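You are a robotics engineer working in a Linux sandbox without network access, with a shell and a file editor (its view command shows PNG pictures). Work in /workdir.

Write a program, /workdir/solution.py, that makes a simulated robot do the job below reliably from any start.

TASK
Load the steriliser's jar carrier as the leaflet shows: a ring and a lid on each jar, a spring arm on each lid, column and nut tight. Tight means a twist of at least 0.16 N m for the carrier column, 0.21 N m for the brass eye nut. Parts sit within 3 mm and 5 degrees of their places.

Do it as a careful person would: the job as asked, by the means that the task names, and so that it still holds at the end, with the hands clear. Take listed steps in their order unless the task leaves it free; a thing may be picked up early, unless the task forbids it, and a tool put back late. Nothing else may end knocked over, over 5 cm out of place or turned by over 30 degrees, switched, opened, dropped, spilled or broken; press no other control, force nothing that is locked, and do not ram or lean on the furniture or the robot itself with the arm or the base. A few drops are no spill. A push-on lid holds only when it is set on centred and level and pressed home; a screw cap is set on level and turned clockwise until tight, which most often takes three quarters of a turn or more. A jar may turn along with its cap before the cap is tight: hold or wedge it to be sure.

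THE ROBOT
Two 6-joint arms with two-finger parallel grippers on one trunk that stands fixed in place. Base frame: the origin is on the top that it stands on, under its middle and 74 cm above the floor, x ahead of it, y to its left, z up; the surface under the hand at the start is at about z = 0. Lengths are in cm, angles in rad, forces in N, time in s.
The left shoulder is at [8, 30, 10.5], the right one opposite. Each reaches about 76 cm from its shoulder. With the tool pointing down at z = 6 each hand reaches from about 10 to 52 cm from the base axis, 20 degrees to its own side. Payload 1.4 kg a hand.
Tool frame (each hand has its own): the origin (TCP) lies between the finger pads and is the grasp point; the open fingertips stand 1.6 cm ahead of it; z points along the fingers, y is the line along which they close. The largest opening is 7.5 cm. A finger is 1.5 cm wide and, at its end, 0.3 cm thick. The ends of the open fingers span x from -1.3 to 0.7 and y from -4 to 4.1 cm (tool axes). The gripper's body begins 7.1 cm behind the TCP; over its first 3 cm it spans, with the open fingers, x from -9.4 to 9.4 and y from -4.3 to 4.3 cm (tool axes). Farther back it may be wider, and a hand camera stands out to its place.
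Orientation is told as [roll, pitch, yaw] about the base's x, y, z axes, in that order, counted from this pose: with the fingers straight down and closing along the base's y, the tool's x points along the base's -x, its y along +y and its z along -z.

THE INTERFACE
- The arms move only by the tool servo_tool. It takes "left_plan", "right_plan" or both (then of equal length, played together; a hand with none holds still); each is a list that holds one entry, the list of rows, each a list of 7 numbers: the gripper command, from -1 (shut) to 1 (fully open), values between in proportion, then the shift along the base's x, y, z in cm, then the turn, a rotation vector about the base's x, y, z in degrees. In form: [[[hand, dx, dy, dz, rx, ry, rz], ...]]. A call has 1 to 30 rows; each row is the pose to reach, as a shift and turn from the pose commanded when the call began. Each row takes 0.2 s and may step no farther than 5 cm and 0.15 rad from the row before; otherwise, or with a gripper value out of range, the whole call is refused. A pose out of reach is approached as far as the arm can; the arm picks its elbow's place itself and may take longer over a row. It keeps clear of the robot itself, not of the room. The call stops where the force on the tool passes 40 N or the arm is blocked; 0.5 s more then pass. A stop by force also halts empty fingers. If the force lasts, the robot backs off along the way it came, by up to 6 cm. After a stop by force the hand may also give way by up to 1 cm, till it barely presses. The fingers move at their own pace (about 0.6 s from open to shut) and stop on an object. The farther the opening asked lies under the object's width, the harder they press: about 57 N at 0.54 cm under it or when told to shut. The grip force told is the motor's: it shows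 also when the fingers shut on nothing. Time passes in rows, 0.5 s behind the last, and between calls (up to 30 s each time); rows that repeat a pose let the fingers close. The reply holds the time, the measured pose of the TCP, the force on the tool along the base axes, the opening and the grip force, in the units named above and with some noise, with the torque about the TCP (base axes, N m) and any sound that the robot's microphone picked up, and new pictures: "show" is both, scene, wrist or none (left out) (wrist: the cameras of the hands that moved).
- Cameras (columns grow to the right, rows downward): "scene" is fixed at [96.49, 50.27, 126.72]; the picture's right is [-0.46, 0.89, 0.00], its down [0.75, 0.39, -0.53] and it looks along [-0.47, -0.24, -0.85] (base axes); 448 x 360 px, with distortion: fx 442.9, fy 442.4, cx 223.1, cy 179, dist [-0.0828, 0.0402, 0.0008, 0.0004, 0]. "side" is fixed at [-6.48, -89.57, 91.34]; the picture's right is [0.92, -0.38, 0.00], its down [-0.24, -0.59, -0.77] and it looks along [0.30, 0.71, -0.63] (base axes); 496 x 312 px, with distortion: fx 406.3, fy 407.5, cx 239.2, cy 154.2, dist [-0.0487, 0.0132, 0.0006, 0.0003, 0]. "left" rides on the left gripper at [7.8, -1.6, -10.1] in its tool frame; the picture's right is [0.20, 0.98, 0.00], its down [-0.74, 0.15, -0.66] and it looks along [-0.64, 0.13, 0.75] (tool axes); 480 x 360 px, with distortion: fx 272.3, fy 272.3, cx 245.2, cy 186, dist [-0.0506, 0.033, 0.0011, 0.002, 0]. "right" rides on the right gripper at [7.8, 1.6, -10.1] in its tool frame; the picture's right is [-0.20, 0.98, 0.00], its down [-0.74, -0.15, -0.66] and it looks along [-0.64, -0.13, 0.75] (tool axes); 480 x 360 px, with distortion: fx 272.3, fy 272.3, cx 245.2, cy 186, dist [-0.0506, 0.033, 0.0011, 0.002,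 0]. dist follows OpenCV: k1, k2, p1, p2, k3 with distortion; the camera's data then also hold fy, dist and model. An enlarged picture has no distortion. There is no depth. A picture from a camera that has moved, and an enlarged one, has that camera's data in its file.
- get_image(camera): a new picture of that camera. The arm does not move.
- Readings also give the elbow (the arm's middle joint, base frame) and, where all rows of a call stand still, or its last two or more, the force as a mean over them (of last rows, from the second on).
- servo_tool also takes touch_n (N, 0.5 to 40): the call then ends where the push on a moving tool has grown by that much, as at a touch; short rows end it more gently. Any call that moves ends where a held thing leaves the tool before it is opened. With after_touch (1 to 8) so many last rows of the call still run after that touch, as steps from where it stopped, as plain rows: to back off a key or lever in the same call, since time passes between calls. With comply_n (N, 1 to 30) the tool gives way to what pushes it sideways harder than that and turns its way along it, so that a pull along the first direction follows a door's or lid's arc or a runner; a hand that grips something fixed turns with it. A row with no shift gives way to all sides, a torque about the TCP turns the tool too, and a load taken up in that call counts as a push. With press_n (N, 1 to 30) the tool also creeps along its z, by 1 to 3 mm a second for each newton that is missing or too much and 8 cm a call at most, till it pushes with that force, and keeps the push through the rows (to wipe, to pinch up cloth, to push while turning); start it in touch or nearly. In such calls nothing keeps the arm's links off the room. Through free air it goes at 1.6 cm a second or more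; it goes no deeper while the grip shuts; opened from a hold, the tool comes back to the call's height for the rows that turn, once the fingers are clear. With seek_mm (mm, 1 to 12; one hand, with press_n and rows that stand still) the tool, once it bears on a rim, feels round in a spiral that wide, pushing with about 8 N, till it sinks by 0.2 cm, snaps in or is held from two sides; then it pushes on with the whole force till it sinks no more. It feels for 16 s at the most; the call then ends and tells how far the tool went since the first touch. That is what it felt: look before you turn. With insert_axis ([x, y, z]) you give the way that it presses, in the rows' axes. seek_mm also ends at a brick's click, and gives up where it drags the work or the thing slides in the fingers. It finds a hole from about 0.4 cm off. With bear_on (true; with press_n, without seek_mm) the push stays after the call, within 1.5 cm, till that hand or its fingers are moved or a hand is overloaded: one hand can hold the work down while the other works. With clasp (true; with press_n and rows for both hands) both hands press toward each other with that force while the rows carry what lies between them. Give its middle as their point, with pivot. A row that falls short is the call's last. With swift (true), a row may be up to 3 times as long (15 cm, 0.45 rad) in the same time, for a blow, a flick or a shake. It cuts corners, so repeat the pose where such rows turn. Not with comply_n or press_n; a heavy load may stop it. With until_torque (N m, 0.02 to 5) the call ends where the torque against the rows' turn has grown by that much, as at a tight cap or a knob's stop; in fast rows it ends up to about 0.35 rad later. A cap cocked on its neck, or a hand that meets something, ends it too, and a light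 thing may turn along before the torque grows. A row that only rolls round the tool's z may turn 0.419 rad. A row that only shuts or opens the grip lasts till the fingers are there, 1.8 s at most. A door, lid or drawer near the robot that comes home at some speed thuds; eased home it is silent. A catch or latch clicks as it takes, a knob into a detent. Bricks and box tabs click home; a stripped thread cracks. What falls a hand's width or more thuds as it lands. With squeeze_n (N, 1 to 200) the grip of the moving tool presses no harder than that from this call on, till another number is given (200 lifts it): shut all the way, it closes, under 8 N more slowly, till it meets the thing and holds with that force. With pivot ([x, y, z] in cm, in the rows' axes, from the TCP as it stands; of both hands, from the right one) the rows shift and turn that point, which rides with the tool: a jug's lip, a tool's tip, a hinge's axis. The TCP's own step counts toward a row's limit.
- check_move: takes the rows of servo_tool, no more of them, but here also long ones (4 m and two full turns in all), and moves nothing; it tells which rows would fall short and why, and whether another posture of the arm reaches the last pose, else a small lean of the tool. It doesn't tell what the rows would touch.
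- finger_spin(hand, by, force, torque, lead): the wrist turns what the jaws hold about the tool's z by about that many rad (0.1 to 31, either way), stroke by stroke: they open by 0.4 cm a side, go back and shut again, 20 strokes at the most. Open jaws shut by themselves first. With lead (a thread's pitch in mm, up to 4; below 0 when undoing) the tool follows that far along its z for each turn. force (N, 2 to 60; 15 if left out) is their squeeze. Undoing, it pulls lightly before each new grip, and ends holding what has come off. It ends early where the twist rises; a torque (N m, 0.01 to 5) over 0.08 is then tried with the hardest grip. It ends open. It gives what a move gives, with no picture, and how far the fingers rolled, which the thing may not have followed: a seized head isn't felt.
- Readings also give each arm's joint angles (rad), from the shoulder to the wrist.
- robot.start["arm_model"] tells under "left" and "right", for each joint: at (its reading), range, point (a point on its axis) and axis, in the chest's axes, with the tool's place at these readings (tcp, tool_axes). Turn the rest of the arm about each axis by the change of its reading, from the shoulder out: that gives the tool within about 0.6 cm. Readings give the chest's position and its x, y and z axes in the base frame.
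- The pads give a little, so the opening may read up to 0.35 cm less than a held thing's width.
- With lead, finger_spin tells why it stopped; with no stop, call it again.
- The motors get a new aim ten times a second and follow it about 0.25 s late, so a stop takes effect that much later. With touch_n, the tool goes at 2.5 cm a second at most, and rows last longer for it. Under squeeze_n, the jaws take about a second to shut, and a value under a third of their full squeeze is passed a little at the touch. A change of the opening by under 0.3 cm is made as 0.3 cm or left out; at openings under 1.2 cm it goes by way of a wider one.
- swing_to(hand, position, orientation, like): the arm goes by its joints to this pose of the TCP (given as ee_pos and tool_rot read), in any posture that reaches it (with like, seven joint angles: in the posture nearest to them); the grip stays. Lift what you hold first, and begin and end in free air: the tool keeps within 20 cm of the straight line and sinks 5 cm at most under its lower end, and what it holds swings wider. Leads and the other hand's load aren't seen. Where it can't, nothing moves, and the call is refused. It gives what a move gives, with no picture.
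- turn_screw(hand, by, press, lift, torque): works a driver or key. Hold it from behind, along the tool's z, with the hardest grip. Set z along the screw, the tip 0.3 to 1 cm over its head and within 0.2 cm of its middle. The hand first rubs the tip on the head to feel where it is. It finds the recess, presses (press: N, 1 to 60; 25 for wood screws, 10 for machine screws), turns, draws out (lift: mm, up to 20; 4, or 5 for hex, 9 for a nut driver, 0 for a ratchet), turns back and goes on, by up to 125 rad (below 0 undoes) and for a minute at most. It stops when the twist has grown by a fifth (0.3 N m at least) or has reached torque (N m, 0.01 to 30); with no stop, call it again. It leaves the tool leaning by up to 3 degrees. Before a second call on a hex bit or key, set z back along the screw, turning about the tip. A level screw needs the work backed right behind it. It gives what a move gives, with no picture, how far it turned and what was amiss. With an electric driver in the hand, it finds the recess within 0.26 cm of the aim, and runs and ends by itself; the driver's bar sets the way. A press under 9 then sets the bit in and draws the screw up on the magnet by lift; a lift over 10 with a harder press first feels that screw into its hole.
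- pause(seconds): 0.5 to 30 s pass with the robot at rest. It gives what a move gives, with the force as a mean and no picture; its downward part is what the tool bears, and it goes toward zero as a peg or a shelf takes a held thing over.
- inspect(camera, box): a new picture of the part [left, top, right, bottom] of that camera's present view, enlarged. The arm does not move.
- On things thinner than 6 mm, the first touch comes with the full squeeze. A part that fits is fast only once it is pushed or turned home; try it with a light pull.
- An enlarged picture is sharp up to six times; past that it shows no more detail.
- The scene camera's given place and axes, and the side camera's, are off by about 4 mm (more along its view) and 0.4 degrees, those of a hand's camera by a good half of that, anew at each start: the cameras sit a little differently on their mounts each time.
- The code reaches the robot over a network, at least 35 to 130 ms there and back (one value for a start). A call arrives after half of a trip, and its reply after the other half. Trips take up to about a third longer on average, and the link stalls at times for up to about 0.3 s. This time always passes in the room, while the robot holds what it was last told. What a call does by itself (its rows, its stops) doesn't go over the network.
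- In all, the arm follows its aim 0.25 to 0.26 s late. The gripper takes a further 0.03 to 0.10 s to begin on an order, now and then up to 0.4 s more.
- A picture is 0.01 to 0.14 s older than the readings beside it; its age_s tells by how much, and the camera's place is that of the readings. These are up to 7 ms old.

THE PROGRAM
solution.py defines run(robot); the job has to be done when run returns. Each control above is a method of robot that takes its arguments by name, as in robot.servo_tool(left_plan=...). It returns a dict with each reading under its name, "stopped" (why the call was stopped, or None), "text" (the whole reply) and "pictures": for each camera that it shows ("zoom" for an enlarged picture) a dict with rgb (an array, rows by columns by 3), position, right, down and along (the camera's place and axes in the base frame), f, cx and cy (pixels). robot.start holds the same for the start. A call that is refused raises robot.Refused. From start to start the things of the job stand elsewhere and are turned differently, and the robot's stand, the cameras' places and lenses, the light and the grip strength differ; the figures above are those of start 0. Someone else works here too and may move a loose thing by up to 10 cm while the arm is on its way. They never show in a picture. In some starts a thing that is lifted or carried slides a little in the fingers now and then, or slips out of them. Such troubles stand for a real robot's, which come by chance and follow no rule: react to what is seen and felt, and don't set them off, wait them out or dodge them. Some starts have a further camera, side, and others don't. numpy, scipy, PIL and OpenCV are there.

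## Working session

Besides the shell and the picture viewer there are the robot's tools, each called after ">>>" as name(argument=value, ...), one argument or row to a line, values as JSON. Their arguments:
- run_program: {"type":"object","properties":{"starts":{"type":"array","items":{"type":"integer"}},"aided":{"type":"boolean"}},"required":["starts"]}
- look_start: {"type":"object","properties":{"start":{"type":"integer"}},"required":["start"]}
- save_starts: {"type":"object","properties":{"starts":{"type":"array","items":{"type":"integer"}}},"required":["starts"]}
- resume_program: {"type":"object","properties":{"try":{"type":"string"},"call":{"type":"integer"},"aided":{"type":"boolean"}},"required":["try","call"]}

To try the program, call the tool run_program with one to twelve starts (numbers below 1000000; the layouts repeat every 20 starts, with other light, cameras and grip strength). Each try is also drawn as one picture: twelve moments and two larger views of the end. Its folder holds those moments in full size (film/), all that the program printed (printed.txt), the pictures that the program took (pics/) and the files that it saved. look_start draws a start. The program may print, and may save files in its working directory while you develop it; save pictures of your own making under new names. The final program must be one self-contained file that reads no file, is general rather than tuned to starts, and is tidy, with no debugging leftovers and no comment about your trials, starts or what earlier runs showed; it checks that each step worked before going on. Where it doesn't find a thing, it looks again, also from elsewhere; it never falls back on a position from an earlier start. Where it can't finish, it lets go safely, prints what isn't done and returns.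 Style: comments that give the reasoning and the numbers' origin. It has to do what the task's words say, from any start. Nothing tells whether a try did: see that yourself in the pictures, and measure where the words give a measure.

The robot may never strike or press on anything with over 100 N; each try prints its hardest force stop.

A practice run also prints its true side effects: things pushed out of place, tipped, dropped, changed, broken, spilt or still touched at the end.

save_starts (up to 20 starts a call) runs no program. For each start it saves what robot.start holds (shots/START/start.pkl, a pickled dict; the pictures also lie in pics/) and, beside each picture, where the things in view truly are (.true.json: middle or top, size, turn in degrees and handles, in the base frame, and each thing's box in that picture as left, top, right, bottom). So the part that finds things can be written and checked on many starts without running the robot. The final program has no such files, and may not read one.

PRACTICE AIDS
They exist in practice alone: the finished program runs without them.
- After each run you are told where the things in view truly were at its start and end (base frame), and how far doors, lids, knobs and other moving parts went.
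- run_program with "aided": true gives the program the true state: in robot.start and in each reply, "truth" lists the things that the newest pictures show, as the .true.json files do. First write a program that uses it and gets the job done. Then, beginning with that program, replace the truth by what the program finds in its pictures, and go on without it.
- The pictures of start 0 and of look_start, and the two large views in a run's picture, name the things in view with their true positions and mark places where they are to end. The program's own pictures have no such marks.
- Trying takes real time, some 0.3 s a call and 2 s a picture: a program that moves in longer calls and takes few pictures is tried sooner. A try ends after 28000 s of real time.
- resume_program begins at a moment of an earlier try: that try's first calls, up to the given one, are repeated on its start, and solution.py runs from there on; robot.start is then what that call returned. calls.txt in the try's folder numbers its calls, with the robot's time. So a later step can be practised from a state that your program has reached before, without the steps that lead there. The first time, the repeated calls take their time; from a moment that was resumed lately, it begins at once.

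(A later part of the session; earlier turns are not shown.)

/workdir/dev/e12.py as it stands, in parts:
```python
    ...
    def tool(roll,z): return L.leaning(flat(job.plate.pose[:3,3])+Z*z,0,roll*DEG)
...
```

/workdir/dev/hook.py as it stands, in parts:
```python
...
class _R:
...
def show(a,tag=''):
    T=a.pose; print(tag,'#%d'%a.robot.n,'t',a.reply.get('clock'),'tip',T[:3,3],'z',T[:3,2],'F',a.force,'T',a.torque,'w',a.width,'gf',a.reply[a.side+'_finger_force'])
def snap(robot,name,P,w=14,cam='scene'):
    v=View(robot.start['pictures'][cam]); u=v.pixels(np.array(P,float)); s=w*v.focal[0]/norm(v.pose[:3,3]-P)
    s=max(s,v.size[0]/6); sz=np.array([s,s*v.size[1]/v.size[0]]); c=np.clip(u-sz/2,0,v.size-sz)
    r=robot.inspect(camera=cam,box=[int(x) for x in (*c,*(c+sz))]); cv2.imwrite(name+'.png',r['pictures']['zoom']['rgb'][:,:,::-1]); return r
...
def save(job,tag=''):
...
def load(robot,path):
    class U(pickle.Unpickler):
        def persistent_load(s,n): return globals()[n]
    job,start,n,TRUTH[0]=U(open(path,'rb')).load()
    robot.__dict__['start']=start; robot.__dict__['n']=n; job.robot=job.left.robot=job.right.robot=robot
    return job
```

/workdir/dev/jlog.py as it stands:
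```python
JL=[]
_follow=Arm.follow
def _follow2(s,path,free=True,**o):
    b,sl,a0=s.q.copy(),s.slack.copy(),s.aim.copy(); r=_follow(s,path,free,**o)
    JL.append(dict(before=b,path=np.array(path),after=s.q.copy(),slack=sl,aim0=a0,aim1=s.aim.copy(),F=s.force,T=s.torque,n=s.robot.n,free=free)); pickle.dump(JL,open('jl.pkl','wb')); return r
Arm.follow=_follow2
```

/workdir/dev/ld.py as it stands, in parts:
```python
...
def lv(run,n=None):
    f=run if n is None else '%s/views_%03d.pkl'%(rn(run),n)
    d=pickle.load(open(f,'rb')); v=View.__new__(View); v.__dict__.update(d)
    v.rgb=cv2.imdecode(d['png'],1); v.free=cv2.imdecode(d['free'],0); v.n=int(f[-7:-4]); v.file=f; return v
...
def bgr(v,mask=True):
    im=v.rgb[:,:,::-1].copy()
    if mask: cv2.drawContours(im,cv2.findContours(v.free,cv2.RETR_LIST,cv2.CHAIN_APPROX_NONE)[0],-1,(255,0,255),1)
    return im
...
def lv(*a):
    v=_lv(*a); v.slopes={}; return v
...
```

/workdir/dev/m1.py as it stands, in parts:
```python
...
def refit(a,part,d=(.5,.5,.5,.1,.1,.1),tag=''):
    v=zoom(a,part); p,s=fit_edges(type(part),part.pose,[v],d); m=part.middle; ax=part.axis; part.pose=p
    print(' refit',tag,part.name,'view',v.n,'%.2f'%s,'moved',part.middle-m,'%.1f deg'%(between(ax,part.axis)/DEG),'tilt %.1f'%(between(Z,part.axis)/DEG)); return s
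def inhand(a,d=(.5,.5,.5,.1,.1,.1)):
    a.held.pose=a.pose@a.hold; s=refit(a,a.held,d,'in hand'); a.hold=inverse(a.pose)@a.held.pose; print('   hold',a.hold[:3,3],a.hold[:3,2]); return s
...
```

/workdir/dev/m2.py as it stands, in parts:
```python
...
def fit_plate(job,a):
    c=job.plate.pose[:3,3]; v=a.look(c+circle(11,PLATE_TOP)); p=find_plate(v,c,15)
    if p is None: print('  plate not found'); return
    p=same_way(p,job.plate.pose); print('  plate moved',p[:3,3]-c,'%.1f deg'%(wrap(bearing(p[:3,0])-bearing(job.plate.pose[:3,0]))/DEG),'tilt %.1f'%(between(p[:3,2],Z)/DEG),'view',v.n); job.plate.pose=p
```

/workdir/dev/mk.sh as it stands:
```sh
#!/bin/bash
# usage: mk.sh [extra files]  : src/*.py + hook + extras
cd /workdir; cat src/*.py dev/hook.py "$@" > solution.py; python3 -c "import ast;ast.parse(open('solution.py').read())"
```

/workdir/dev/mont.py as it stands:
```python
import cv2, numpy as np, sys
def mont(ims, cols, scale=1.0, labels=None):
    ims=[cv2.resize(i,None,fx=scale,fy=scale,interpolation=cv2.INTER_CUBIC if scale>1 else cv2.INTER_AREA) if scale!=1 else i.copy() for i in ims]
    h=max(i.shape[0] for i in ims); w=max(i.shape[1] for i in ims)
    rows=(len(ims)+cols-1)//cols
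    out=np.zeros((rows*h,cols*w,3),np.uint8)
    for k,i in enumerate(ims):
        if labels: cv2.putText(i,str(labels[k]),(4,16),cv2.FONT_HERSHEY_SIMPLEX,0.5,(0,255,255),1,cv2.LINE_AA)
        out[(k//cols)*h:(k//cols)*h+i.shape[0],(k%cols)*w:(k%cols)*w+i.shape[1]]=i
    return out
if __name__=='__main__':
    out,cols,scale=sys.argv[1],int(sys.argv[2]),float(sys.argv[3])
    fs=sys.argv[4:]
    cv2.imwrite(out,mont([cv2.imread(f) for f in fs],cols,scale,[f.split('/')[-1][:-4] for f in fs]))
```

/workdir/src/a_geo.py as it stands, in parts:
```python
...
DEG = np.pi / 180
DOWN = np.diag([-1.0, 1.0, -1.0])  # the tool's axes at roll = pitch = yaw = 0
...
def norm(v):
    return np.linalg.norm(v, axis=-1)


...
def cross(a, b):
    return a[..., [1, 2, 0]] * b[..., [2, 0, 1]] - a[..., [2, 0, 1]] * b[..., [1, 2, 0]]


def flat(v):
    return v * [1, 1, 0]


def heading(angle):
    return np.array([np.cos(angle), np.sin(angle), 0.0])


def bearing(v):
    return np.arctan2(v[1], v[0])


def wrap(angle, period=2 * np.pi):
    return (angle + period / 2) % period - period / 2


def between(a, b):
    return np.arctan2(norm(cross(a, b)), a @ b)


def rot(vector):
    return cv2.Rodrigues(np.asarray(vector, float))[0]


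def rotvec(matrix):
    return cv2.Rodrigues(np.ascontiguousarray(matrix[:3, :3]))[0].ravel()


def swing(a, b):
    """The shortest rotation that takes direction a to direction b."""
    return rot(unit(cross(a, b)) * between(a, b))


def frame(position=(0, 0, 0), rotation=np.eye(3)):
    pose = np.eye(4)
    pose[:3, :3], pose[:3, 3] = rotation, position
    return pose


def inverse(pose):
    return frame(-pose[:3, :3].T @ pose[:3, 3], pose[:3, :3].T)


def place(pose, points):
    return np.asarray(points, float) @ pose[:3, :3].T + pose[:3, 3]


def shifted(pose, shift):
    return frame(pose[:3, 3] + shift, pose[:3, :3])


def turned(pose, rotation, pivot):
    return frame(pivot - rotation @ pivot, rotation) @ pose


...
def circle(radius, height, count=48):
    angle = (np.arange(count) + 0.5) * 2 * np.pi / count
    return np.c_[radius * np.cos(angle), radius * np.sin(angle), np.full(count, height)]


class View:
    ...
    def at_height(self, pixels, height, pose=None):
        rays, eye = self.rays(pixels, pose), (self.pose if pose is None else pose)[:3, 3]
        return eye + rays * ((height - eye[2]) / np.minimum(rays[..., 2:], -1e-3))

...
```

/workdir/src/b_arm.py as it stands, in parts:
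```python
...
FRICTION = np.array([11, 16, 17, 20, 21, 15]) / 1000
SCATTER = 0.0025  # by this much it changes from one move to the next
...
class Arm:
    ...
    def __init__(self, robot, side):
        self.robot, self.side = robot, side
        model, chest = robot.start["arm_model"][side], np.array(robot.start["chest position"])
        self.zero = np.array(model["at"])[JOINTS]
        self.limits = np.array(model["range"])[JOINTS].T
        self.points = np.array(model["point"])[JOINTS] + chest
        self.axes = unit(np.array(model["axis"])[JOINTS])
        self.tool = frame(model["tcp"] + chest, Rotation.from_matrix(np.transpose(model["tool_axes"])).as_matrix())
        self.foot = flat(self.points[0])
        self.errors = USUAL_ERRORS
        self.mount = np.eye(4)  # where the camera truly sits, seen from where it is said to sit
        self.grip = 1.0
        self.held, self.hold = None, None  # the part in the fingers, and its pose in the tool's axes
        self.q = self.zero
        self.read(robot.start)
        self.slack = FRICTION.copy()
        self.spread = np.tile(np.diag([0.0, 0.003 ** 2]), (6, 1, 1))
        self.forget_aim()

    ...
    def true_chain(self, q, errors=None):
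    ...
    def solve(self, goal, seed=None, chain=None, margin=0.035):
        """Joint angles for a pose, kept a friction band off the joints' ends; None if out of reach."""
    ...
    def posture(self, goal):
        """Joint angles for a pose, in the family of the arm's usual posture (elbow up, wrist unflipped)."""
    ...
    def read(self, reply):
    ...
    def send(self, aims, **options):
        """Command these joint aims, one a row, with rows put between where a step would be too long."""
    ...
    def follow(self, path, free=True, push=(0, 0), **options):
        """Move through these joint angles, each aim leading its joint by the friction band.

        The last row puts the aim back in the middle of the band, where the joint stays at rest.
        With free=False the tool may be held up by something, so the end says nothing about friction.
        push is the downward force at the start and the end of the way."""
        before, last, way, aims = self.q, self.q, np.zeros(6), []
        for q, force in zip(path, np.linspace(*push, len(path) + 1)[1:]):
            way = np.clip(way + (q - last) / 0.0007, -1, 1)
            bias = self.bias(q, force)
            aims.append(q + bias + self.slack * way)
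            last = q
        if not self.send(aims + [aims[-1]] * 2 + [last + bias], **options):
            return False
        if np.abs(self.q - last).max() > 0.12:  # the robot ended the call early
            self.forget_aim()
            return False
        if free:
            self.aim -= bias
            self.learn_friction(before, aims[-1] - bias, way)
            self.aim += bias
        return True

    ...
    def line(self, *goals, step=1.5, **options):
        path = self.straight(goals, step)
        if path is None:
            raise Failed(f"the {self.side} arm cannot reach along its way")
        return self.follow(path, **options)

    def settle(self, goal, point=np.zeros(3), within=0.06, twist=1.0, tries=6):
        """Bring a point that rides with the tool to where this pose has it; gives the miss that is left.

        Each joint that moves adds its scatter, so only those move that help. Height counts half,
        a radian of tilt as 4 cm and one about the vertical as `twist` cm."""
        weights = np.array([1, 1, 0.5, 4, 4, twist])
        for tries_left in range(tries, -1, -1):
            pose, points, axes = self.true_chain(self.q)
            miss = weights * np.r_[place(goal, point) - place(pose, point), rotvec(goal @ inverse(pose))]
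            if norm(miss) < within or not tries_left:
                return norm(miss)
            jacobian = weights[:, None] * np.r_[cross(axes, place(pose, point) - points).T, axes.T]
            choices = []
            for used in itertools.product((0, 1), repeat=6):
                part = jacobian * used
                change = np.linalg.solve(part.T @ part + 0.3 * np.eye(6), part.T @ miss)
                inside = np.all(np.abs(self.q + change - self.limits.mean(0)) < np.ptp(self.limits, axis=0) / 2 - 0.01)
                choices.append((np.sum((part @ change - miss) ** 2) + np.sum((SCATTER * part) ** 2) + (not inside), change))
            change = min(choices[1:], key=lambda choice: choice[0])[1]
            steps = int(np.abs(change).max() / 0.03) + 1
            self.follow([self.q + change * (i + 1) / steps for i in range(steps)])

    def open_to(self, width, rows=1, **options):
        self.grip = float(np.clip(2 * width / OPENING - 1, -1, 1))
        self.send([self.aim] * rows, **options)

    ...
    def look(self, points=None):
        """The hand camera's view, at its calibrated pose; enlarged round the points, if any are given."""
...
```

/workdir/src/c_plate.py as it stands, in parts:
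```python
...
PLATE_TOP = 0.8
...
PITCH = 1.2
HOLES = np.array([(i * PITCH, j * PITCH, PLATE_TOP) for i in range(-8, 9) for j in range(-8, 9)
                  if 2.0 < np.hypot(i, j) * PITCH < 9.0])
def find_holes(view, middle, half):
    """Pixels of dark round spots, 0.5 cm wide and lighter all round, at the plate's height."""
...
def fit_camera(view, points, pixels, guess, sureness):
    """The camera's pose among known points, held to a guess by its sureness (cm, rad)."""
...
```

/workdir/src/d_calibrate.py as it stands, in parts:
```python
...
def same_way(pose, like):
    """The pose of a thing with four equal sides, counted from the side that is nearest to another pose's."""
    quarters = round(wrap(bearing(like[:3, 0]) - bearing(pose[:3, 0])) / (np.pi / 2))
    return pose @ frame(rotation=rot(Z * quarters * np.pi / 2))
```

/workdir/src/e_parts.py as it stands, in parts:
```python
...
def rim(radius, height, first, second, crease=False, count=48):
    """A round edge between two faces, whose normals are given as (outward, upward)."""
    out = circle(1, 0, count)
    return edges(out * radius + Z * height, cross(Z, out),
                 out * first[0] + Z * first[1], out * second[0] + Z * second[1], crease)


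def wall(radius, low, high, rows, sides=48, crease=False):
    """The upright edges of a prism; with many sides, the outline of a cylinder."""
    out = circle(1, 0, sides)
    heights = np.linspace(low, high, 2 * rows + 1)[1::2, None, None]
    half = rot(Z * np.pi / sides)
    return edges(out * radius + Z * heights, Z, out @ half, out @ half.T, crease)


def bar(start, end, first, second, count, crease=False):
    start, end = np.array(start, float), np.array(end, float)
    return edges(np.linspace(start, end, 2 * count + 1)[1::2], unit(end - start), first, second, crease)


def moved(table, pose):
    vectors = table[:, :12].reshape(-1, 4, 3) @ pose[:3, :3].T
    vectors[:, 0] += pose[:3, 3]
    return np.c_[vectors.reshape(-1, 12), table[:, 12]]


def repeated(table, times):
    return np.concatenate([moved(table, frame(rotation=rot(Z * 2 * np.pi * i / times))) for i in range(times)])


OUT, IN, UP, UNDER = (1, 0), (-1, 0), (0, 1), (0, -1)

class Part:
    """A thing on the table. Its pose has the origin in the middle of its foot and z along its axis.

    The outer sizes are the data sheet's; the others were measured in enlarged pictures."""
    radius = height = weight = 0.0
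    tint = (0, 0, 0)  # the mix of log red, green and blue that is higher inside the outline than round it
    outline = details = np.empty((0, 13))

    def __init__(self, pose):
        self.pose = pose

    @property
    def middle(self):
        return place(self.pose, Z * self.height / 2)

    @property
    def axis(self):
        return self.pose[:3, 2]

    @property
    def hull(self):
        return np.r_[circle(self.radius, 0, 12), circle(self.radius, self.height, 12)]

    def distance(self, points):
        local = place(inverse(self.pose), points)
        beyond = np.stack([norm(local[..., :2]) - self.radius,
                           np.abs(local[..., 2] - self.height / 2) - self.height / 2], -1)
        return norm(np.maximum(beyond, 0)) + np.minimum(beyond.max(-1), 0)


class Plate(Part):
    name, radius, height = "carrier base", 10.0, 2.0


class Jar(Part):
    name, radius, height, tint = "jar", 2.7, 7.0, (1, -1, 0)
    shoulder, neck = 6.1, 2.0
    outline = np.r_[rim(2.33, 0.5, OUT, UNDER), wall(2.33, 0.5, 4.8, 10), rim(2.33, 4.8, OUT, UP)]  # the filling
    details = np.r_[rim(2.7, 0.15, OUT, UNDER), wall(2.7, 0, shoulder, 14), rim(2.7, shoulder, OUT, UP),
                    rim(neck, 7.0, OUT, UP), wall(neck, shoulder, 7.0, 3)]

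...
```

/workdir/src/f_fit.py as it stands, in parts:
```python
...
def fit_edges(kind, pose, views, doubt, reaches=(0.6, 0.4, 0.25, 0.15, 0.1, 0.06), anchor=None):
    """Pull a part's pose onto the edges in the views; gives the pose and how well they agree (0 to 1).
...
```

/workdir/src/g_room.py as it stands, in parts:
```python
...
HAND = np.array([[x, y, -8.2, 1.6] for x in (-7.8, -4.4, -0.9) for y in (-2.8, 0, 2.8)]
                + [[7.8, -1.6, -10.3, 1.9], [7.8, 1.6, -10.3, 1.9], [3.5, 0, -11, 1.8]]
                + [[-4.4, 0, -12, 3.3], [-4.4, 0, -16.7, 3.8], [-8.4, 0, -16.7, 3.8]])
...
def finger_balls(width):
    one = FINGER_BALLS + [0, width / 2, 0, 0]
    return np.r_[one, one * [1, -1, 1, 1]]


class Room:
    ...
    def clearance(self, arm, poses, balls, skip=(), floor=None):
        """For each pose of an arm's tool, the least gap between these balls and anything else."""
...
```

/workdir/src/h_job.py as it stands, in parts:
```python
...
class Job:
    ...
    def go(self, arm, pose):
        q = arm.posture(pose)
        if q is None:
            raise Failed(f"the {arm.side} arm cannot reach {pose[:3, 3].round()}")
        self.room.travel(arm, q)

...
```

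```bash
cd /workdir
python3 - <<'E'
s=open('src/b_arm.py').read()
a=s.index('    def settle'); b=s.index('    def open_to')
s=s[:a]+'''    def miss(self, goal, point, twist):
        """The error of a point that rides with the tool, and what each joint does to it.

        Height counts half, a radian of tilt as 4 cm and one about the vertical as `twist` cm."""
        weights = np.array([1, 1, 0.5, 4, 4, twist])
        pose, points, axes = self.true_chain(self.q)
        return (weights * np.r_[place(goal, point) - place(pose, point), rotvec(goal @ inverse(pose))],
                weights[:, None] * np.r_[cross(axes, place(pose, point) - points).T, axes.T])

    def edge_to(self, goal, point=np.zeros(3), twist=1.0, **options):
        """One small move toward a pose. Each joint that moves adds its scatter, twice that if it
        turns back, so only those move that help."""
        miss, jacobian = self.miss(goal, point, twist)
        choices = []
        for used in itertools.product((0, 1), repeat=6):
            part = jacobian * used
            change = np.linalg.solve(part.T @ part + 0.3 * np.eye(6), part.T @ miss)
            scatter = SCATTER * np.where(change * self.way < 0, 2, 1)
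            beyond = np.any(np.abs(self.q + change - self.limits.mean(0)) > np.ptp(self.limits, axis=0) / 2 - 0.01)
            choices.append((np.sum((part @ change - miss) ** 2) + np.sum((part * scatter) ** 2) + beyond, change))
        change = min(choices[1:], key=lambda choice: choice[0])[1]
        steps = int(np.abs(change).max() / 0.02) + 1
        return self.follow([self.q + change * (i + 1) / steps for i in range(steps)], **options)

    def settle(self, goal, point=np.zeros(3), twist=1.0, within=0.1, tries=4):
        for _ in range(tries):
            if norm(self.miss(goal, point, twist)[0]) > within:
                self.edge_to(goal, point, twist)

'''+s[b:]
s=s.replace("""            last = q
        if not self.send(""","""            last = q
        self.way = np.where(way == 0, self.way, way)
        if not self.send(""")
s=s.replace("        self.slack = FRICTION.copy()\n","        self.slack, self.way = FRICTION.copy(), np.zeros(6)  # each joint's friction, and how it last turned\n")
open('src/b_arm.py','w').write(s)

s=open('src/e_parts.py').read()
a=s.index('class Part:')
s=s[:a]+'''class Part:
    """A thing on the table. Its pose has the origin in the middle of its foot and z along its axis.

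    The outer sizes are the data sheet's; the others were measured in enlarged pictures."""
    radius = height = 0.0
    weight = 0.0  # N, from how far the wrist sags under it
    tint = (0, 0, 0)  # the mix of log red, green and blue that is higher inside the outline than round it
    outline = details = np.empty((0, 13))
    # How it is taken: across this width with this force, the fingertips reaching down to
    # `tips` above its foot, and the pads' middle, `inset` behind the tips, on its axis.
    width = squeeze = tips = inset = 0.0
    twist = 0.7  # how much a radian about its axis counts, in cm

    def __init__(self, pose):
        self.pose = pose

    @property
    def solids(self):
        """Cylinders (radius, from, to) that contain it."""
        return [(self.radius, 0, self.height)]

    @property
    def middle(self):
        return place(self.pose, Z * self.height / 2)

    @property
    def axis(self):
        return self.pose[:3, 2]

    @property
    def hull(self):
        return np.concatenate([circle(radius, height, 12) for radius, *ends in self.solids for height in ends])

    def distance(self, points):
        local, gaps = place(inverse(self.pose), points), []
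        for radius, low, high in self.solids:
            beyond = np.stack([norm(local[..., :2]) - radius, np.abs(local[..., 2] - (low + high) / 2) - (high - low) / 2], -1)
            gaps.append(norm(np.maximum(beyond, 0)) + np.minimum(beyond.max(-1), 0))
        return np.min(gaps, 0)

    def grip(self, azimuth, lean):
        """The tool's pose in the part's axes; it leans about the line along which the fingers close."""
        if abs(lean) > 37 * DEG:  # from the side, to stand it up
            return frame(Z * self.waist, rot(Z * azimuth) @ rot(-Y * lean) @ DOWN) @ frame(-0.5 * Z)
        height = self.tips + self.inset * np.cos(lean) + 0.7 * abs(np.sin(lean))  # a tip is 1.4 cm wide
        return frame(Z * height, rot(Z * azimuth) @ rot(-Y * lean) @ DOWN) @ frame((self.inset - 1.6) * Z)


class Plate(Part):
    name, radius, height = "carrier base", 10.0, 2.0
    cups = np.array([[4.55, 4.55, PLATE_TOP], [-4.55, 4.55, PLATE_TOP], [-4.55, -4.55, PLATE_TOP], [4.55, -4.55, PLATE_TOP]])
    details = np.r_[rim(10, PLATE_TOP, OUT, UP, True, 96),
                    repeated(moved(np.r_[rim(3.0, 2, OUT, UP), rim(2.8, 2, IN, UP)], frame(flat(cups[0]))), 4)]


class Jar(Part):
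    name, radius, height, weight, tint = "jar", 2.7, 7.0, 1.2, (1, -1, 0)
    width, squeeze, tips, inset = 5.4, 25, 3.3, 1.4
    shoulder, neck = 6.1, 2.0
    solids = [(radius, 0, shoulder), (neck, shoulder, height)]
    outline = np.r_[rim(2.33, 0.5, OUT, UNDER), wall(2.33, 0.5, 4.8, 10), rim(2.33, 4.8, OUT, UP)]  # the filling
    details = np.r_[rim(2.7, 0.15, OUT, UNDER), wall(2.7, 0, shoulder, 14), rim(2.7, shoulder, OUT, UP),
                    rim(neck, 7.0, OUT, UP), wall(neck, shoulder, 7.0, 3)]


class Ring(Part):
    name, radius, height, tint = "ring", 2.8, 0.3, (1.0, 0, -0.7)
    width, squeeze, tips, inset = 5.6, 2, -0.35, 0.5
    outline = np.r_[rim(2.8, 0, OUT, UNDER), rim(2.8, 0.3, OUT, UP), rim(2.1, 0, IN, UNDER), rim(2.1, 0.3, IN, UP)]


class Lid(Part):
    name, radius, height, weight, tint = "lid", 2.7, 1.3, 0.3, (-1.5, 3, -1.5)
    width, squeeze, tips, inset = 5.4, 15, 0.2, 0.45
    outline = np.r_[rim(2.7, 0, OUT, UNDER), rim(2.7, 1.04, OUT, UP)]
    details = np.r_[rim(2.13, 0.8, OUT, UP, True), rim(2.3, 0, OUT, UNDER), rim(1.31, 1.22, OUT, UP, True, 24)]


class Spring(Part):
    name, radius, height, weight, tint = "spring", 7.45, 1.4, 0.5, (0, -0.4, -0.6)
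    width, squeeze, tips, inset, twist = 2.8, 30, 0.45, 0.5, 6.0
    solids = [(radius, 0, 0.28), (1.4, 0, height)]
    outline = repeated(np.r_[bar((1.9, 0.56, 0.28), (5.4, 0.56, 0.28), Y, Z, 8),
                             bar((1.9, -0.56, 0.28), (5.4, -0.56, 0.28), -Y, Z, 8),
                             bar((1.9, 0.56, 0), (5.4, 0.56, 0), Y, -Z, 8),
                             bar((1.9, -0.56, 0), (5.4, -0.56, 0), -Y, -Z, 8),
                             moved(np.r_[rim(1.07, 0.28, OUT, UP, count=18), rim(1.07, 0, OUT, UNDER, count=18)],
                                   frame(6.4 * X))], 4)
    details = np.r_[rim(1.4, 1.4, OUT, UP, True, 32), rim(0.44, 1.4, IN, UP, True, 16)]


class Column(Part):
    name, radius, height, weight = "column", 1.45, 10.6, 2.0
    width, squeeze, tips, inset, waist = 2.85, 35, 4.0, 1.4, 5.2
    body = 6.6
    solids = [(radius, 0, body), (0.3, body, height)]
    details = np.r_[wall(1.443, 0, body, 14, 6, True),
                    repeated(bar((1.25, -0.72, 0), (1.25, 0.72, 0), X, -Z, 5, True), 6),
                    repeated(bar((1.25, -0.72, body), (1.25, 0.72, body), X, Z, 5, True), 6),
                    wall(0.3, body + 0.8, 10.5, 10), rim(0.3, 10.6, OUT, UP, count=12)]


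class Nut(Part):
    name, radius, height, weight, tint = "eye nut", 1.45, 4.4, 0.8, (0, 1, -1)
    width, squeeze, tips, inset, waist = 2.8, 30, 0.3, 0.8, 1.1
    eye = 3.18
    outline = np.r_[rim(0.98, 0, OUT, UNDER, count=24), rim(1.4, 0.47, OUT, UNDER, count=32), wall(1.4, 0.47, 1.68, 5),
                    rim(1.4, 1.68, OUT, (0.6, 0.8), count=32),
                    moved(np.concatenate([rim(1.02 + 0.2 * np.cos(a), 0.2 * np.sin(a), heading(a - np.pi / 16),
                                              heading(a + np.pi / 16), count=32) for a in np.arange(16) * np.pi / 8]),
                          frame(eye * Z, rot(X * np.pi / 2)))]
'''
open('src/e_parts.py','w').write(s)

s=open('src/c_plate.py').read()
s+='''

def follow_plate(view, guess):
    """The plate's pose from whatever holes show, if it lies within half a pitch of the guess."""
    pixels = find_holes(view, guess[:3, 3], 10.5)
    spots = place(inverse(guess), view.at_height(pixels, guess[2, 3] + PLATE_TOP))[:, :2]
    if len(spots) < 12:
        return None
    shift = PITCH * np.angle(np.exp(2j * np.pi * spots / PITCH).sum(0)) / (2 * np.pi)
    gaps, index = cKDTree(HOLES[:, :2]).query(spots - shift)
    used = gaps < 0.25
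    if used.sum() < max(12, 0.6 * len(spots)):
        return None
    camera, misfit = fit_camera(view, HOLES[index[used]], pixels[used], inverse(guess) @ view.pose, (0.3, 0.005))
    return view.pose @ inverse(camera) if misfit < 1.5 else None
'''
open('src/c_plate.py','w').write(s)
E
cat > dev/m3.py <<'E'
def track(job,a):
    P=job.plate; c=P.pose[:3,3]; v=a.look(c+circle(10.5,PLATE_TOP)); p=follow_plate(v,P.pose)
    if p is None: print('  plate lost',v.n); return
    s=fit_edges(Plate,p,[v],[.01]*3+[.001]*3,(.06,))[1]
    print('  plate %.2f'%s,p[:3,3]-c,'%.1f deg'%(wrap(bearing(p[:3,0])-bearing(P.pose[:3,0]))/DEG),'tilt %.1f'%(between(p[:3,2],Z)/DEG),'view',v.n)
    for x in getattr(job,'loaded',[]): x.pose=p@inverse(P.pose)@x.pose
    P.pose=p
def best_pose(job,a,part,base,lean,ways,azimuths,width):
    fb=finger_balls(width); hi=fb[:,2]<-1
    poses=[base@part.grip(z,lean) for z in azimuths]
    gaps=np.minimum(job.room.clearance(a,poses,np.r_[HAND,fb[hi]],[part]),.8+job.room.clearance(a,poses,fb[~hi],[part],floor=-5))
    roll=np.array([abs(wrap(bearing(-p[:3,0])-bearing(p[:3,3]-a.foot))) for p in poses])
    sc=np.minimum(gaps,2)-.3*roll
    for i in np.argsort(-sc):
        if gaps[i]<.3: continue
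        p=poses[i]
        if all(a.posture(x) is not None for x in [p]+[shifted(p,up*Z-back*p[:3,2]) for up,back in ways]): return sc[i],azimuths[i],p
AZ=np.arange(24)*15*DEG
def take(job,a,part,seat,rim,squeeze=None):
    W=min(7.5,part.width+2.2); opts=[]
    for lean in np.array([0,10,20,30])*DEG:
        x=best_pose(job,a,part,part.pose,lean,[(0,6),(2,0),(2,3)],AZ,W)
        y=x and best_pose(job,a,part,seat,lean,[(rim+1.5,0),(1,3)],AZ if not isinstance(part,Spring) else AZ,part.width+1.5)
        if y: opts.append((min(x[0],y[0])-2*lean,lean,x[1],y[1]))
    s,lean,az,az2=max(opts); print('take',part.name,'score %.2f'%s,np.array([lean,az,az2])/DEG)
    g=part.grip(az,lean); p=part.pose@g; a.open_to(W); job.go(a,shifted(p,-6*p[:3,2])); refit(a,part,tag='pre')
    if between(part.axis,Z)<3*DEG: part.pose=turned(part.pose,swing(part.axis,Z),part.middle)
    p=part.pose@g; a.line(shifted(p,-2*p[:3,2]),step=1); a.settle(shifted(p,-2*p[:3,2]),within=.2); refit(a,part,(.2,.2,.1,.03,.03,.03),tag='near')
    p=part.pose@g; a.line(shifted(p,-.5*p[:3,2]),step=.5); a.edge_to(p); a.settle(p); print('  at',(a.tip-p[:3,3])*10)
    a.open_to(0,6 if (squeeze or part.squeeze)<8 else 2,squeeze_n=squeeze or part.squeeze); show(a,'closed')
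    a.held=part; a.hold=inverse(g); a.line(shifted(a.pose,2*Z),step=.7); inhand(a,(.3,.3,.3,.1,.1,.1)); print('  planned',inverse(g)[:3,3]); show(a,'lifted')
    return seat@part.grip(az2,lean)
def put(job,a,seat,rim,tool,ref=None,push=2,name='put'):
    part=a.held
    def goal(h):
        g=tool@a.hold; R=swing(g[:3,2],Z)@g[:3,:3]
        if isinstance(part,Spring): R=same_way(seat(),g)[:3,:3]
        return frame(seat()[:3,3]+h*Z,R)@inverse(a.hold)
    def foot(): return place(a.pose,a.hold[:3,3])-seat()[:3,3]
    job.go(a,goal(rim+1.8)); a.line(goal(rim+1.2),step=.4)
    for k in range(5):
        track(job,a); inhand(a,(.15,.15,.15,.05,.05,.05))
        if ref: refit(a,ref,(.1,.1,.03,.004,.004,.01),'ref')
        tr=[foot()*10]
        for h in (.7,.4,.2,.05): a.edge_to(goal(rim+h),a.hold[:3,3],part.twist); tr.append(foot()*10)
        a.edge_to(goal(rim-.35),a.hold[:3,3],part.twist,free=False); tr.append(foot()*10); print('  creep',*tr,a.force)
        if foot()[2]<rim-.15: break
        a.line(shifted(a.pose,1.3*Z),step=.4,free=False); a.edge_to(goal(rim+1),a.hold[:3,3],part.twist)
    a.line(shifted(a.pose,-(foot()[2]+.05)*Z),step=.25,free=False,push=(0,push)); print('  down',foot()*10,a.force); inhand(a,(.15,.15,.15,.05,.05,.05)); snap(job.robot,name,part.middle,10)
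    part.pose=a.pose@a.hold
def release(job,a,name='rel'):
    part=a.held; a.held=None; a.open_to(part.width+1.2,2); a.line(shifted(a.pose,1*Z-3*a.pose[:3,2]),step=.7,free=False); track(job,a)
    refit(a,part,(.2,.2,.2,.05,.05,.05),'placed'); print('  in plate',place(inverse(job.plate.pose),part.pose[:3,3])); snap(job.robot,name,part.middle,10)
    job.loaded=getattr(job,'loaded',[])+[part]
def level(p): return frame(p[:3,3],swing(p[:3,2],Z)@p[:3,:3])
def of(job,k): return [p for p in job.room.parts if isinstance(p,k) and p not in getattr(job,'loaded',[])]
E
cat > dev/e17.py <<'E'
def run(robot):
    robot=_R(robot); job=load(robot,'/workdir/runs/019_start5/state_0210.pkl'); L=job.left; L.way=np.zeros(6); job.right.way=np.zeros(6)
    col=of(job,Column)[0]; L.line(shifted(L.pose,7*Z)); fit_plate(job,L); col.pose=shifted(job.plate.pose,.8*Z); job.loaded=[col]; job.jars=[]
    for i in range(4):
        jar=of(job,Jar)[0]; seat=lambda: level(job.plate.pose@frame(Plate.cups[i]))
        t=take(job,L,jar,seat(),1.2); put(job,L,seat,1.2,t,name='put%d'%i); release(job,L,'rel%d'%i); job.jars.append(jar)
    save(job)
E
dev/mk.sh dev/m1.py dev/m2.py dev/m3.py dev/jlog.py dev/e17.py
```

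```text
(no output)
```

>>> resume_program(
  try="019_start5",
  call=210,
)

```text
start 5: the program ran to its end; ended at 666 s after 136 calls; force stops 0; side effects: none; picture: runs/024_start5/film.png
truly, at the start (base frame, cm): round carrier base middle [27.5, 29.6, 1.0], turned -89.0 degrees; small cherry jar middle [1.1, 64.2, 3.5], turned -106.0 degrees; rubber jar ring middle [21.7, 12.7, 1.8], turned -91.0 degrees; glass jar lid middle [28.7, 1.3, 1.5], turned -180.0 degrees; small cherry jar middle [12.6, 62.6, 3.5], turned 12.0 degrees; rubber jar ring middle [21.5, 3.2, 1.8], turned -91.0 degrees; glass jar lid middle [34.2, -10.4, 1.5], turned 144.0 degrees; small cherry jar middle [30.8, 70.5, 4.3], turned -90.0 degrees; rubber jar ring middle [21.4, -6.3, 1.8], turned -91.0 degrees; glass jar lid middle [39.7, 12.4, 1.5], turned -91.0 degrees; small cherry jar middle [39.8, 70.5, 4.3], turned -90.0 degrees; rubber jar ring middle [30.7, 12.5, 1.8], turned -91.0 degrees; glass jar lid middle [45.3, -3.9, 1.2], turned 73.0 degrees; four-armed lid spring middle [33.6, 46.5, 1.5], turned 75.0 degrees; carrier column middle [12.8, 49.5, 1.4], turned 91.0 degrees; brass eye nut middle [38.2, -3.6, 2.2], turned 24.0 degrees
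truly, at the end (base frame, cm): round carrier base middle [27.6, 30.3, 1.0], turned 169.0 degrees; small cherry jar middle [32.9, 33.8, 4.3], turned 168.0 degrees; rubber jar ring middle [21.7, 12.7, 1.8], turned -91.0 degrees; glass jar lid middle [28.7, 1.3, 1.5], turned -180.0 degrees; small cherry jar middle [24.1, 35.5, 4.3], turned 18.0 degrees; rubber jar ring middle [21.5, 3.2, 1.8], turned -91.0 degrees; glass jar lid middle [34.2, -10.4, 1.5], turned 144.0 degrees; small cherry jar middle [22.3, 26.7, 4.3], turned -99.0 degrees; rubber jar ring middle [21.4, -6.3, 1.8], turned -91.0 degrees; glass jar lid middle [39.7, 12.4, 1.5], turned -91.0 degrees; small cherry jar middle [31.2, 25.0, 4.3], turned 171.0 degrees; rubber jar ring middle [30.7, 12.5, 1.8], turned -91.0 degrees; glass jar lid middle [45.3, -3.9, 1.2], turned 73.0 degrees; four-armed lid spring middle [33.7, 46.5, 1.5], turned 76.0 degrees; carrier column middle [27.6, 30.3, 6.1], turned -41.0 degrees; brass eye nut middle [38.2, -3.6, 2.2], turned 24.0 degrees
59 70.15  5.93] z [ 0.24  0.24 -0.94] F [-0.6 -1.   0. ] T [ 0.03 -0.08  0.02] w 5.3 gf 22.3
 refit in hand jar view 20 0.55 moved [-0.03 -0.05  0.13] 0.9 deg tilt 0.6
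   hold [1.62 0.01 4.64] [-0.33 -0.01 -0.94]
  planned [1.66 0.   4.76]
lifted #286 t 569.9 tip [32.49 69.9   7.64] z [ 0.23  0.23 -0.94] F [-1.5 -3.5 -3.1] T [ 0.01 -0.01  0.04] w 5.3 gf 21.8
  plate 0.46 [-0.04 -0.04  0.03] -0.1 deg tilt 0.1 view 21
 refit in hand jar view 22 0.51 moved [-0.04 -0.01 -0.01] 0.4 deg tilt 0.5
   hold [1.64 0.04 4.64] [-0.32 -0.01 -0.95]
  creep [-0.22  0.14 21.46] [-0.12  0.67 19.18] [-0.24  0.15 17.6 ] [-0.13 -0.16 14.  ] [-0.06 -0.23 13.99] [ 1.05 -0.04  8.56] [ 0.9 -0.1 -1.9]
  down [ 0.18  1.02 -1.52] [-0.5  0.1  0.7]
 refit in hand jar view 23 0.41 moved [ 0.01 -0.03 -0.  ] 0.1 deg tilt 0.3
   hold [ 1.65 -0.    4.64] [-0.32 -0.01 -0.95]
  plate 0.51 [-0.    0.01  0.  ] 0.0 deg tilt 0.1 view 24
 refit placed jar view 25 0.43 moved [ 0.01  0.01 -0.06] 0.6 deg tilt 0.3
  in plate [-4.54 -4.5   0.59]
take jar score 0.12 [ 30.  45. 330.]
 refit pre jar view 26 0.52 moved [-0.09  0.23  0.17] 0.9 deg tilt 0.9
 refit near jar view 27 0.51 moved [ 0.02 -0.01  0.04] 0.6 deg tilt 0.6
  at [-0.92  0.   -4.09]
closed #317 t 623.7 tip [41.43 70.    5.65] z [ 0.36  0.36 -0.86] F [-0.7 -0.5 -0.8] T [ 0.04 -0.04 -0.02] w 5.3 gf 21.2
 refit in hand jar view 28 0.47 moved [0.04 0.05 0.38] 1.2 deg tilt 0.9
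   hold [2.14 0.05 4.14] [-0.49 -0.01 -0.87]
  planned [ 2.43 -0.    4.41]
lifted #319 t 625.5 tip [41.26 69.87  7.45] z [ 0.35  0.35 -0.87] F [ 1.1  1.  -2. ] T [0.   0.03 0.03] w 5.3 gf 21.7
  plate lost 29
 refit in hand jar view 30 0.43 moved [-0.01  0.02  0.07] 0.6 deg tilt 0.3
   hold [2.14 0.09 4.05] [-0.49 -0.02 -0.87]
  creep [ 0.97 -0.32 25.84] [-0.66 -0.21 18.03] [ 2.66  0.36 17.64] [ 0.53 -0.99 15.06] [ 0.34 -0.55 12.64] [ 0.67  0.07 12.09] [-1.2 -0.5 -2.6]
  plate lost 31
 refit in hand jar view 32 0.43 moved [-0.01  0.02  0.  ] 0.3 deg tilt 1.9
   hold [2.17 0.1  4.03] [-0.5  -0.02 -0.87]
  creep [-0.13 -0.55 21.92] [-0.17 -0.17 18.06] [ 0.53 -0.53 17.14] [ 0.72 -0.15 15.44] [-0.99  1.6  12.53] [0.62 0.92 9.97] [-0.4 -0.7 -3.3]
  down [ 0.11  1.33 -0.72] [ 0.4 -0.9 -0.9]
 refit in hand jar view 33 0.27 moved [0.04 0.02 0.  ] 0.2 deg tilt 1.8
   hold [2.17 0.15 4.02] [-0.5  -0.03 -0.87]
  plate 0.36 [ 0.03  0.03 -0.04] 0.1 deg tilt 0.0 view 34
 refit placed jar view 35 0.29 moved [-0.02  0.03 -0.07] 0.2 deg tilt 1.7
  in plate [ 4.52 -4.4   0.69]
saved 346
```

```bash
cd /workdir; grep -E "take|creep|down|in plate|plate|  at" runs/024_start5/printed.txt | head -24; python3 - <<'E'
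exec(open('dev/ld.py').read())
ims=[bgr(lv('024',i)) for i in (19,20,21,22,25,29,30,34)]+[cv2.imread('runs/024_start5/%s.png'%n) for n in ('rel3',)]
cv2.imwrite('v/t.png',mont(ims,3))
E
```

```text
  plate moved [ 0.11  0.12 -0.  ] -42.2 deg tilt 0.1 view 1
take jar score 1.97 [ 0. 90. 15.]
  at [ 0.15  0.72 -0.97]
  plate 0.52 [-0.    0.03  0.04] -0.2 deg tilt 0.1 view 5
  creep [ 0.47  0.52 25.17] [ 1.53  0.38 18.99] [-0.23  0.56 15.14] [-0.27  0.32 15.15] [ 1.54 -0.44 14.01] [-2.3  -0.62  8.15] [-2.5  0.  -2. ]
  down [-0.62 -0.46 -2.31] [1.3 0.5 1. ]
  plate 0.60 [ 0.03 -0.03 -0.02] 0.0 deg tilt 0.1 view 8
  in plate [4.45 4.51 0.57]
take jar score 1.65 [ 0. 75. 90.]
  at [ 0.11  0.44 -1.24]
  plate 0.42 [-0.03  0.02 -0.  ] 0.0 deg tilt 0.1 view 13
  creep [ 1.01  1.71 25.92] [-1.01 -0.57 19.76] [ 1.29  0.11 14.7 ] [ 0.13  0.54 14.6 ] [-0.66 -0.3  11.8 ] [-1.31 -0.33  9.51] [-0.1  0.2 -2.2]
  down [-0.71  0.2  -1.98] [ 0.1 -1.  -1.8]
  plate 0.46 [0.   0.01 0.01] 0.0 deg tilt 0.0 view 16
  in plate [-4.54  4.5   0.63]
take jar score 1.07 [20. 45. 45.]
  at [ 0.4   0.16 -1.04]
  plate 0.46 [-0.04 -0.04  0.03] -0.1 deg tilt 0.1 view 21
  creep [-0.22  0.14 21.46] [-0.12  0.67 19.18] [-0.24  0.15 17.6 ] [-0.13 -0.16 14.  ] [-0.06 -0.23 13.99] [ 1.05 -0.04  8.56] [ 0.9 -0.1 -1.9]
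  down [ 0.18  1.02 -1.52] [-0.5  0.1  0.7]
  plate 0.51 [-0.    0.01  0.  ] 0.0 deg tilt 0.1 view 24
  in plate [-4.54 -4.5   0.59]
take jar score 0.12 [ 30.  45. 330.]
  at [-0.92  0.   -4.09]
```

View /workdir/v/t.png

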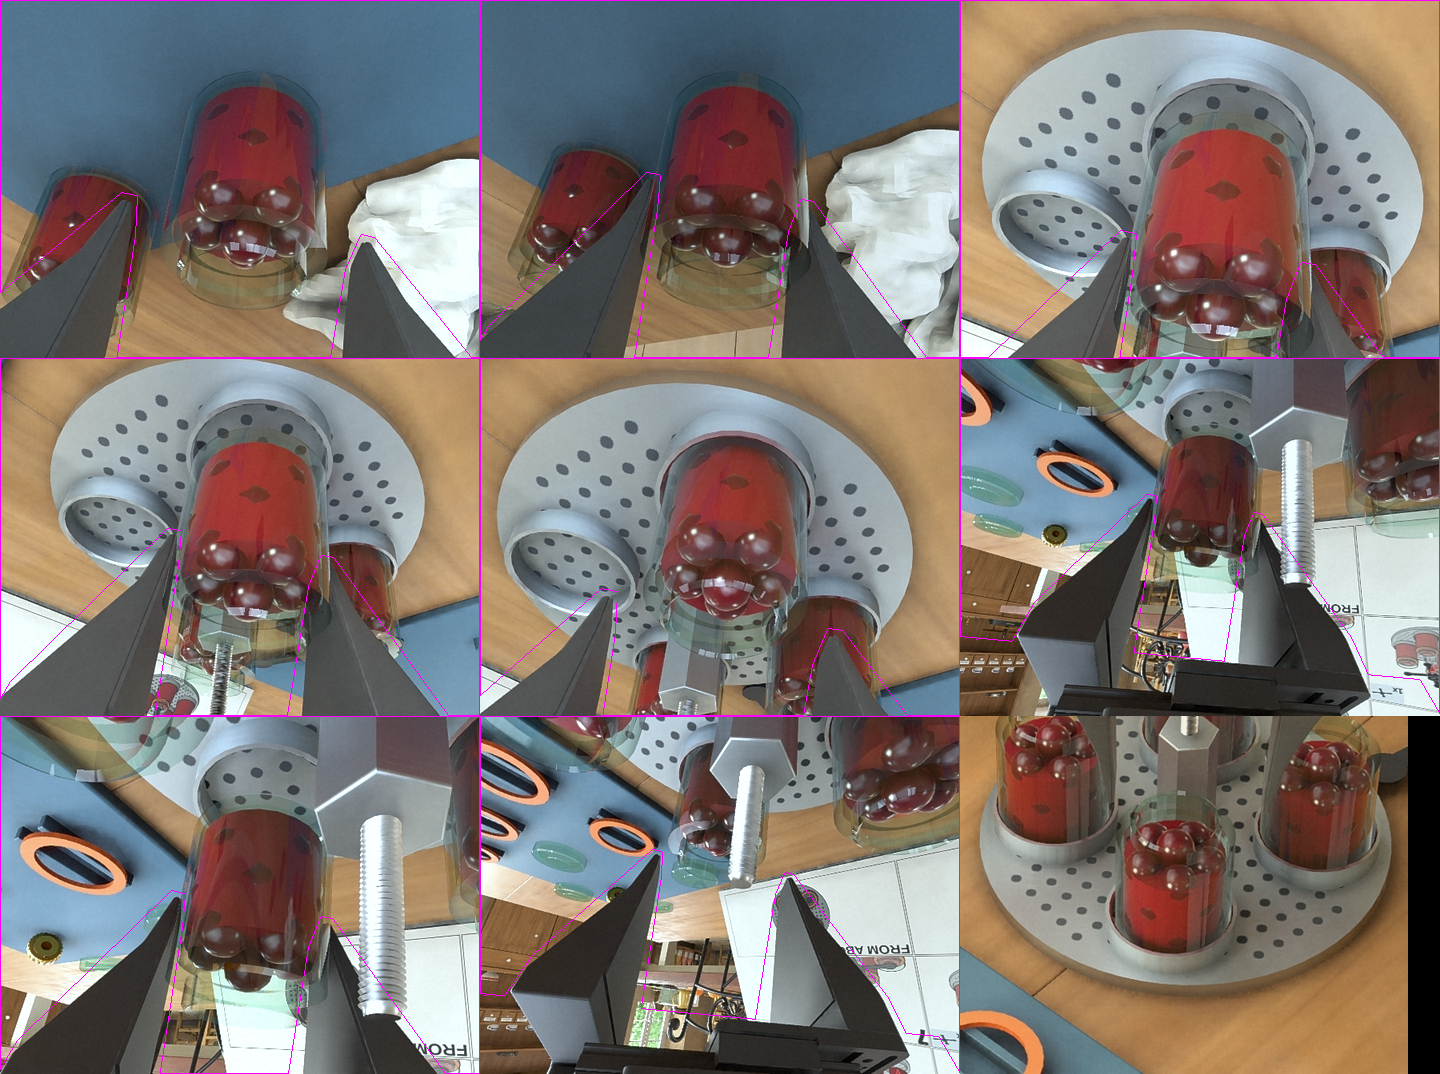

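```bash
cd /workdir
python3 - <<'E'
s=open('dev/m3.py').read()
s=s.replace("a.edge_to(goal(rim-.35),a.hold[:3,3],part.twist,free=False)","a.edge_to(goal(rim-.5),a.hold[:3,3],part.twist,free=False,push=(0,1))")
s=s.replace("if foot()[2]<rim-.15: break","if foot()[2]<rim-.2: break")
open('dev/m3.py','w').write(s)
E
cat > dev/e18.py <<'E'
def jar_seat(job,jar,h):
    def f():
        P=job.plate.pose; c=place(inverse(P),place(jar.pose,5*Z)); return level(P@frame([c[0],c[1],.8+h]))
    return f
def run(robot):
    robot=_R(robot); job=load(robot,'/workdir/runs/024_start5/state_0346.pkl'); L=job.left
    for i,sq in enumerate((2,4)):
        ring=min(of(job,Ring),key=lambda p:norm(p.middle-L.foot)); jar=job.jars[i]; seat=jar_seat(job,jar,6.1)
        t=take(job,L,ring,seat(),.9,sq); snap(robot,'held%d'%i,ring.middle,10); put(job,L,seat,.9,t,ref=jar,push=0,name='put%d'%i); release(job,L,'rel%d'%i)
        print([t['centre'] for t in TRUTH[0] if 'ring' in t['name'] or 'cherry' in t['name']])
    save(job)
E
dev/mk.sh dev/m1.py dev/m2.py dev/m3.py dev/jlog.py dev/e18.py
```

```text
(no output)
```

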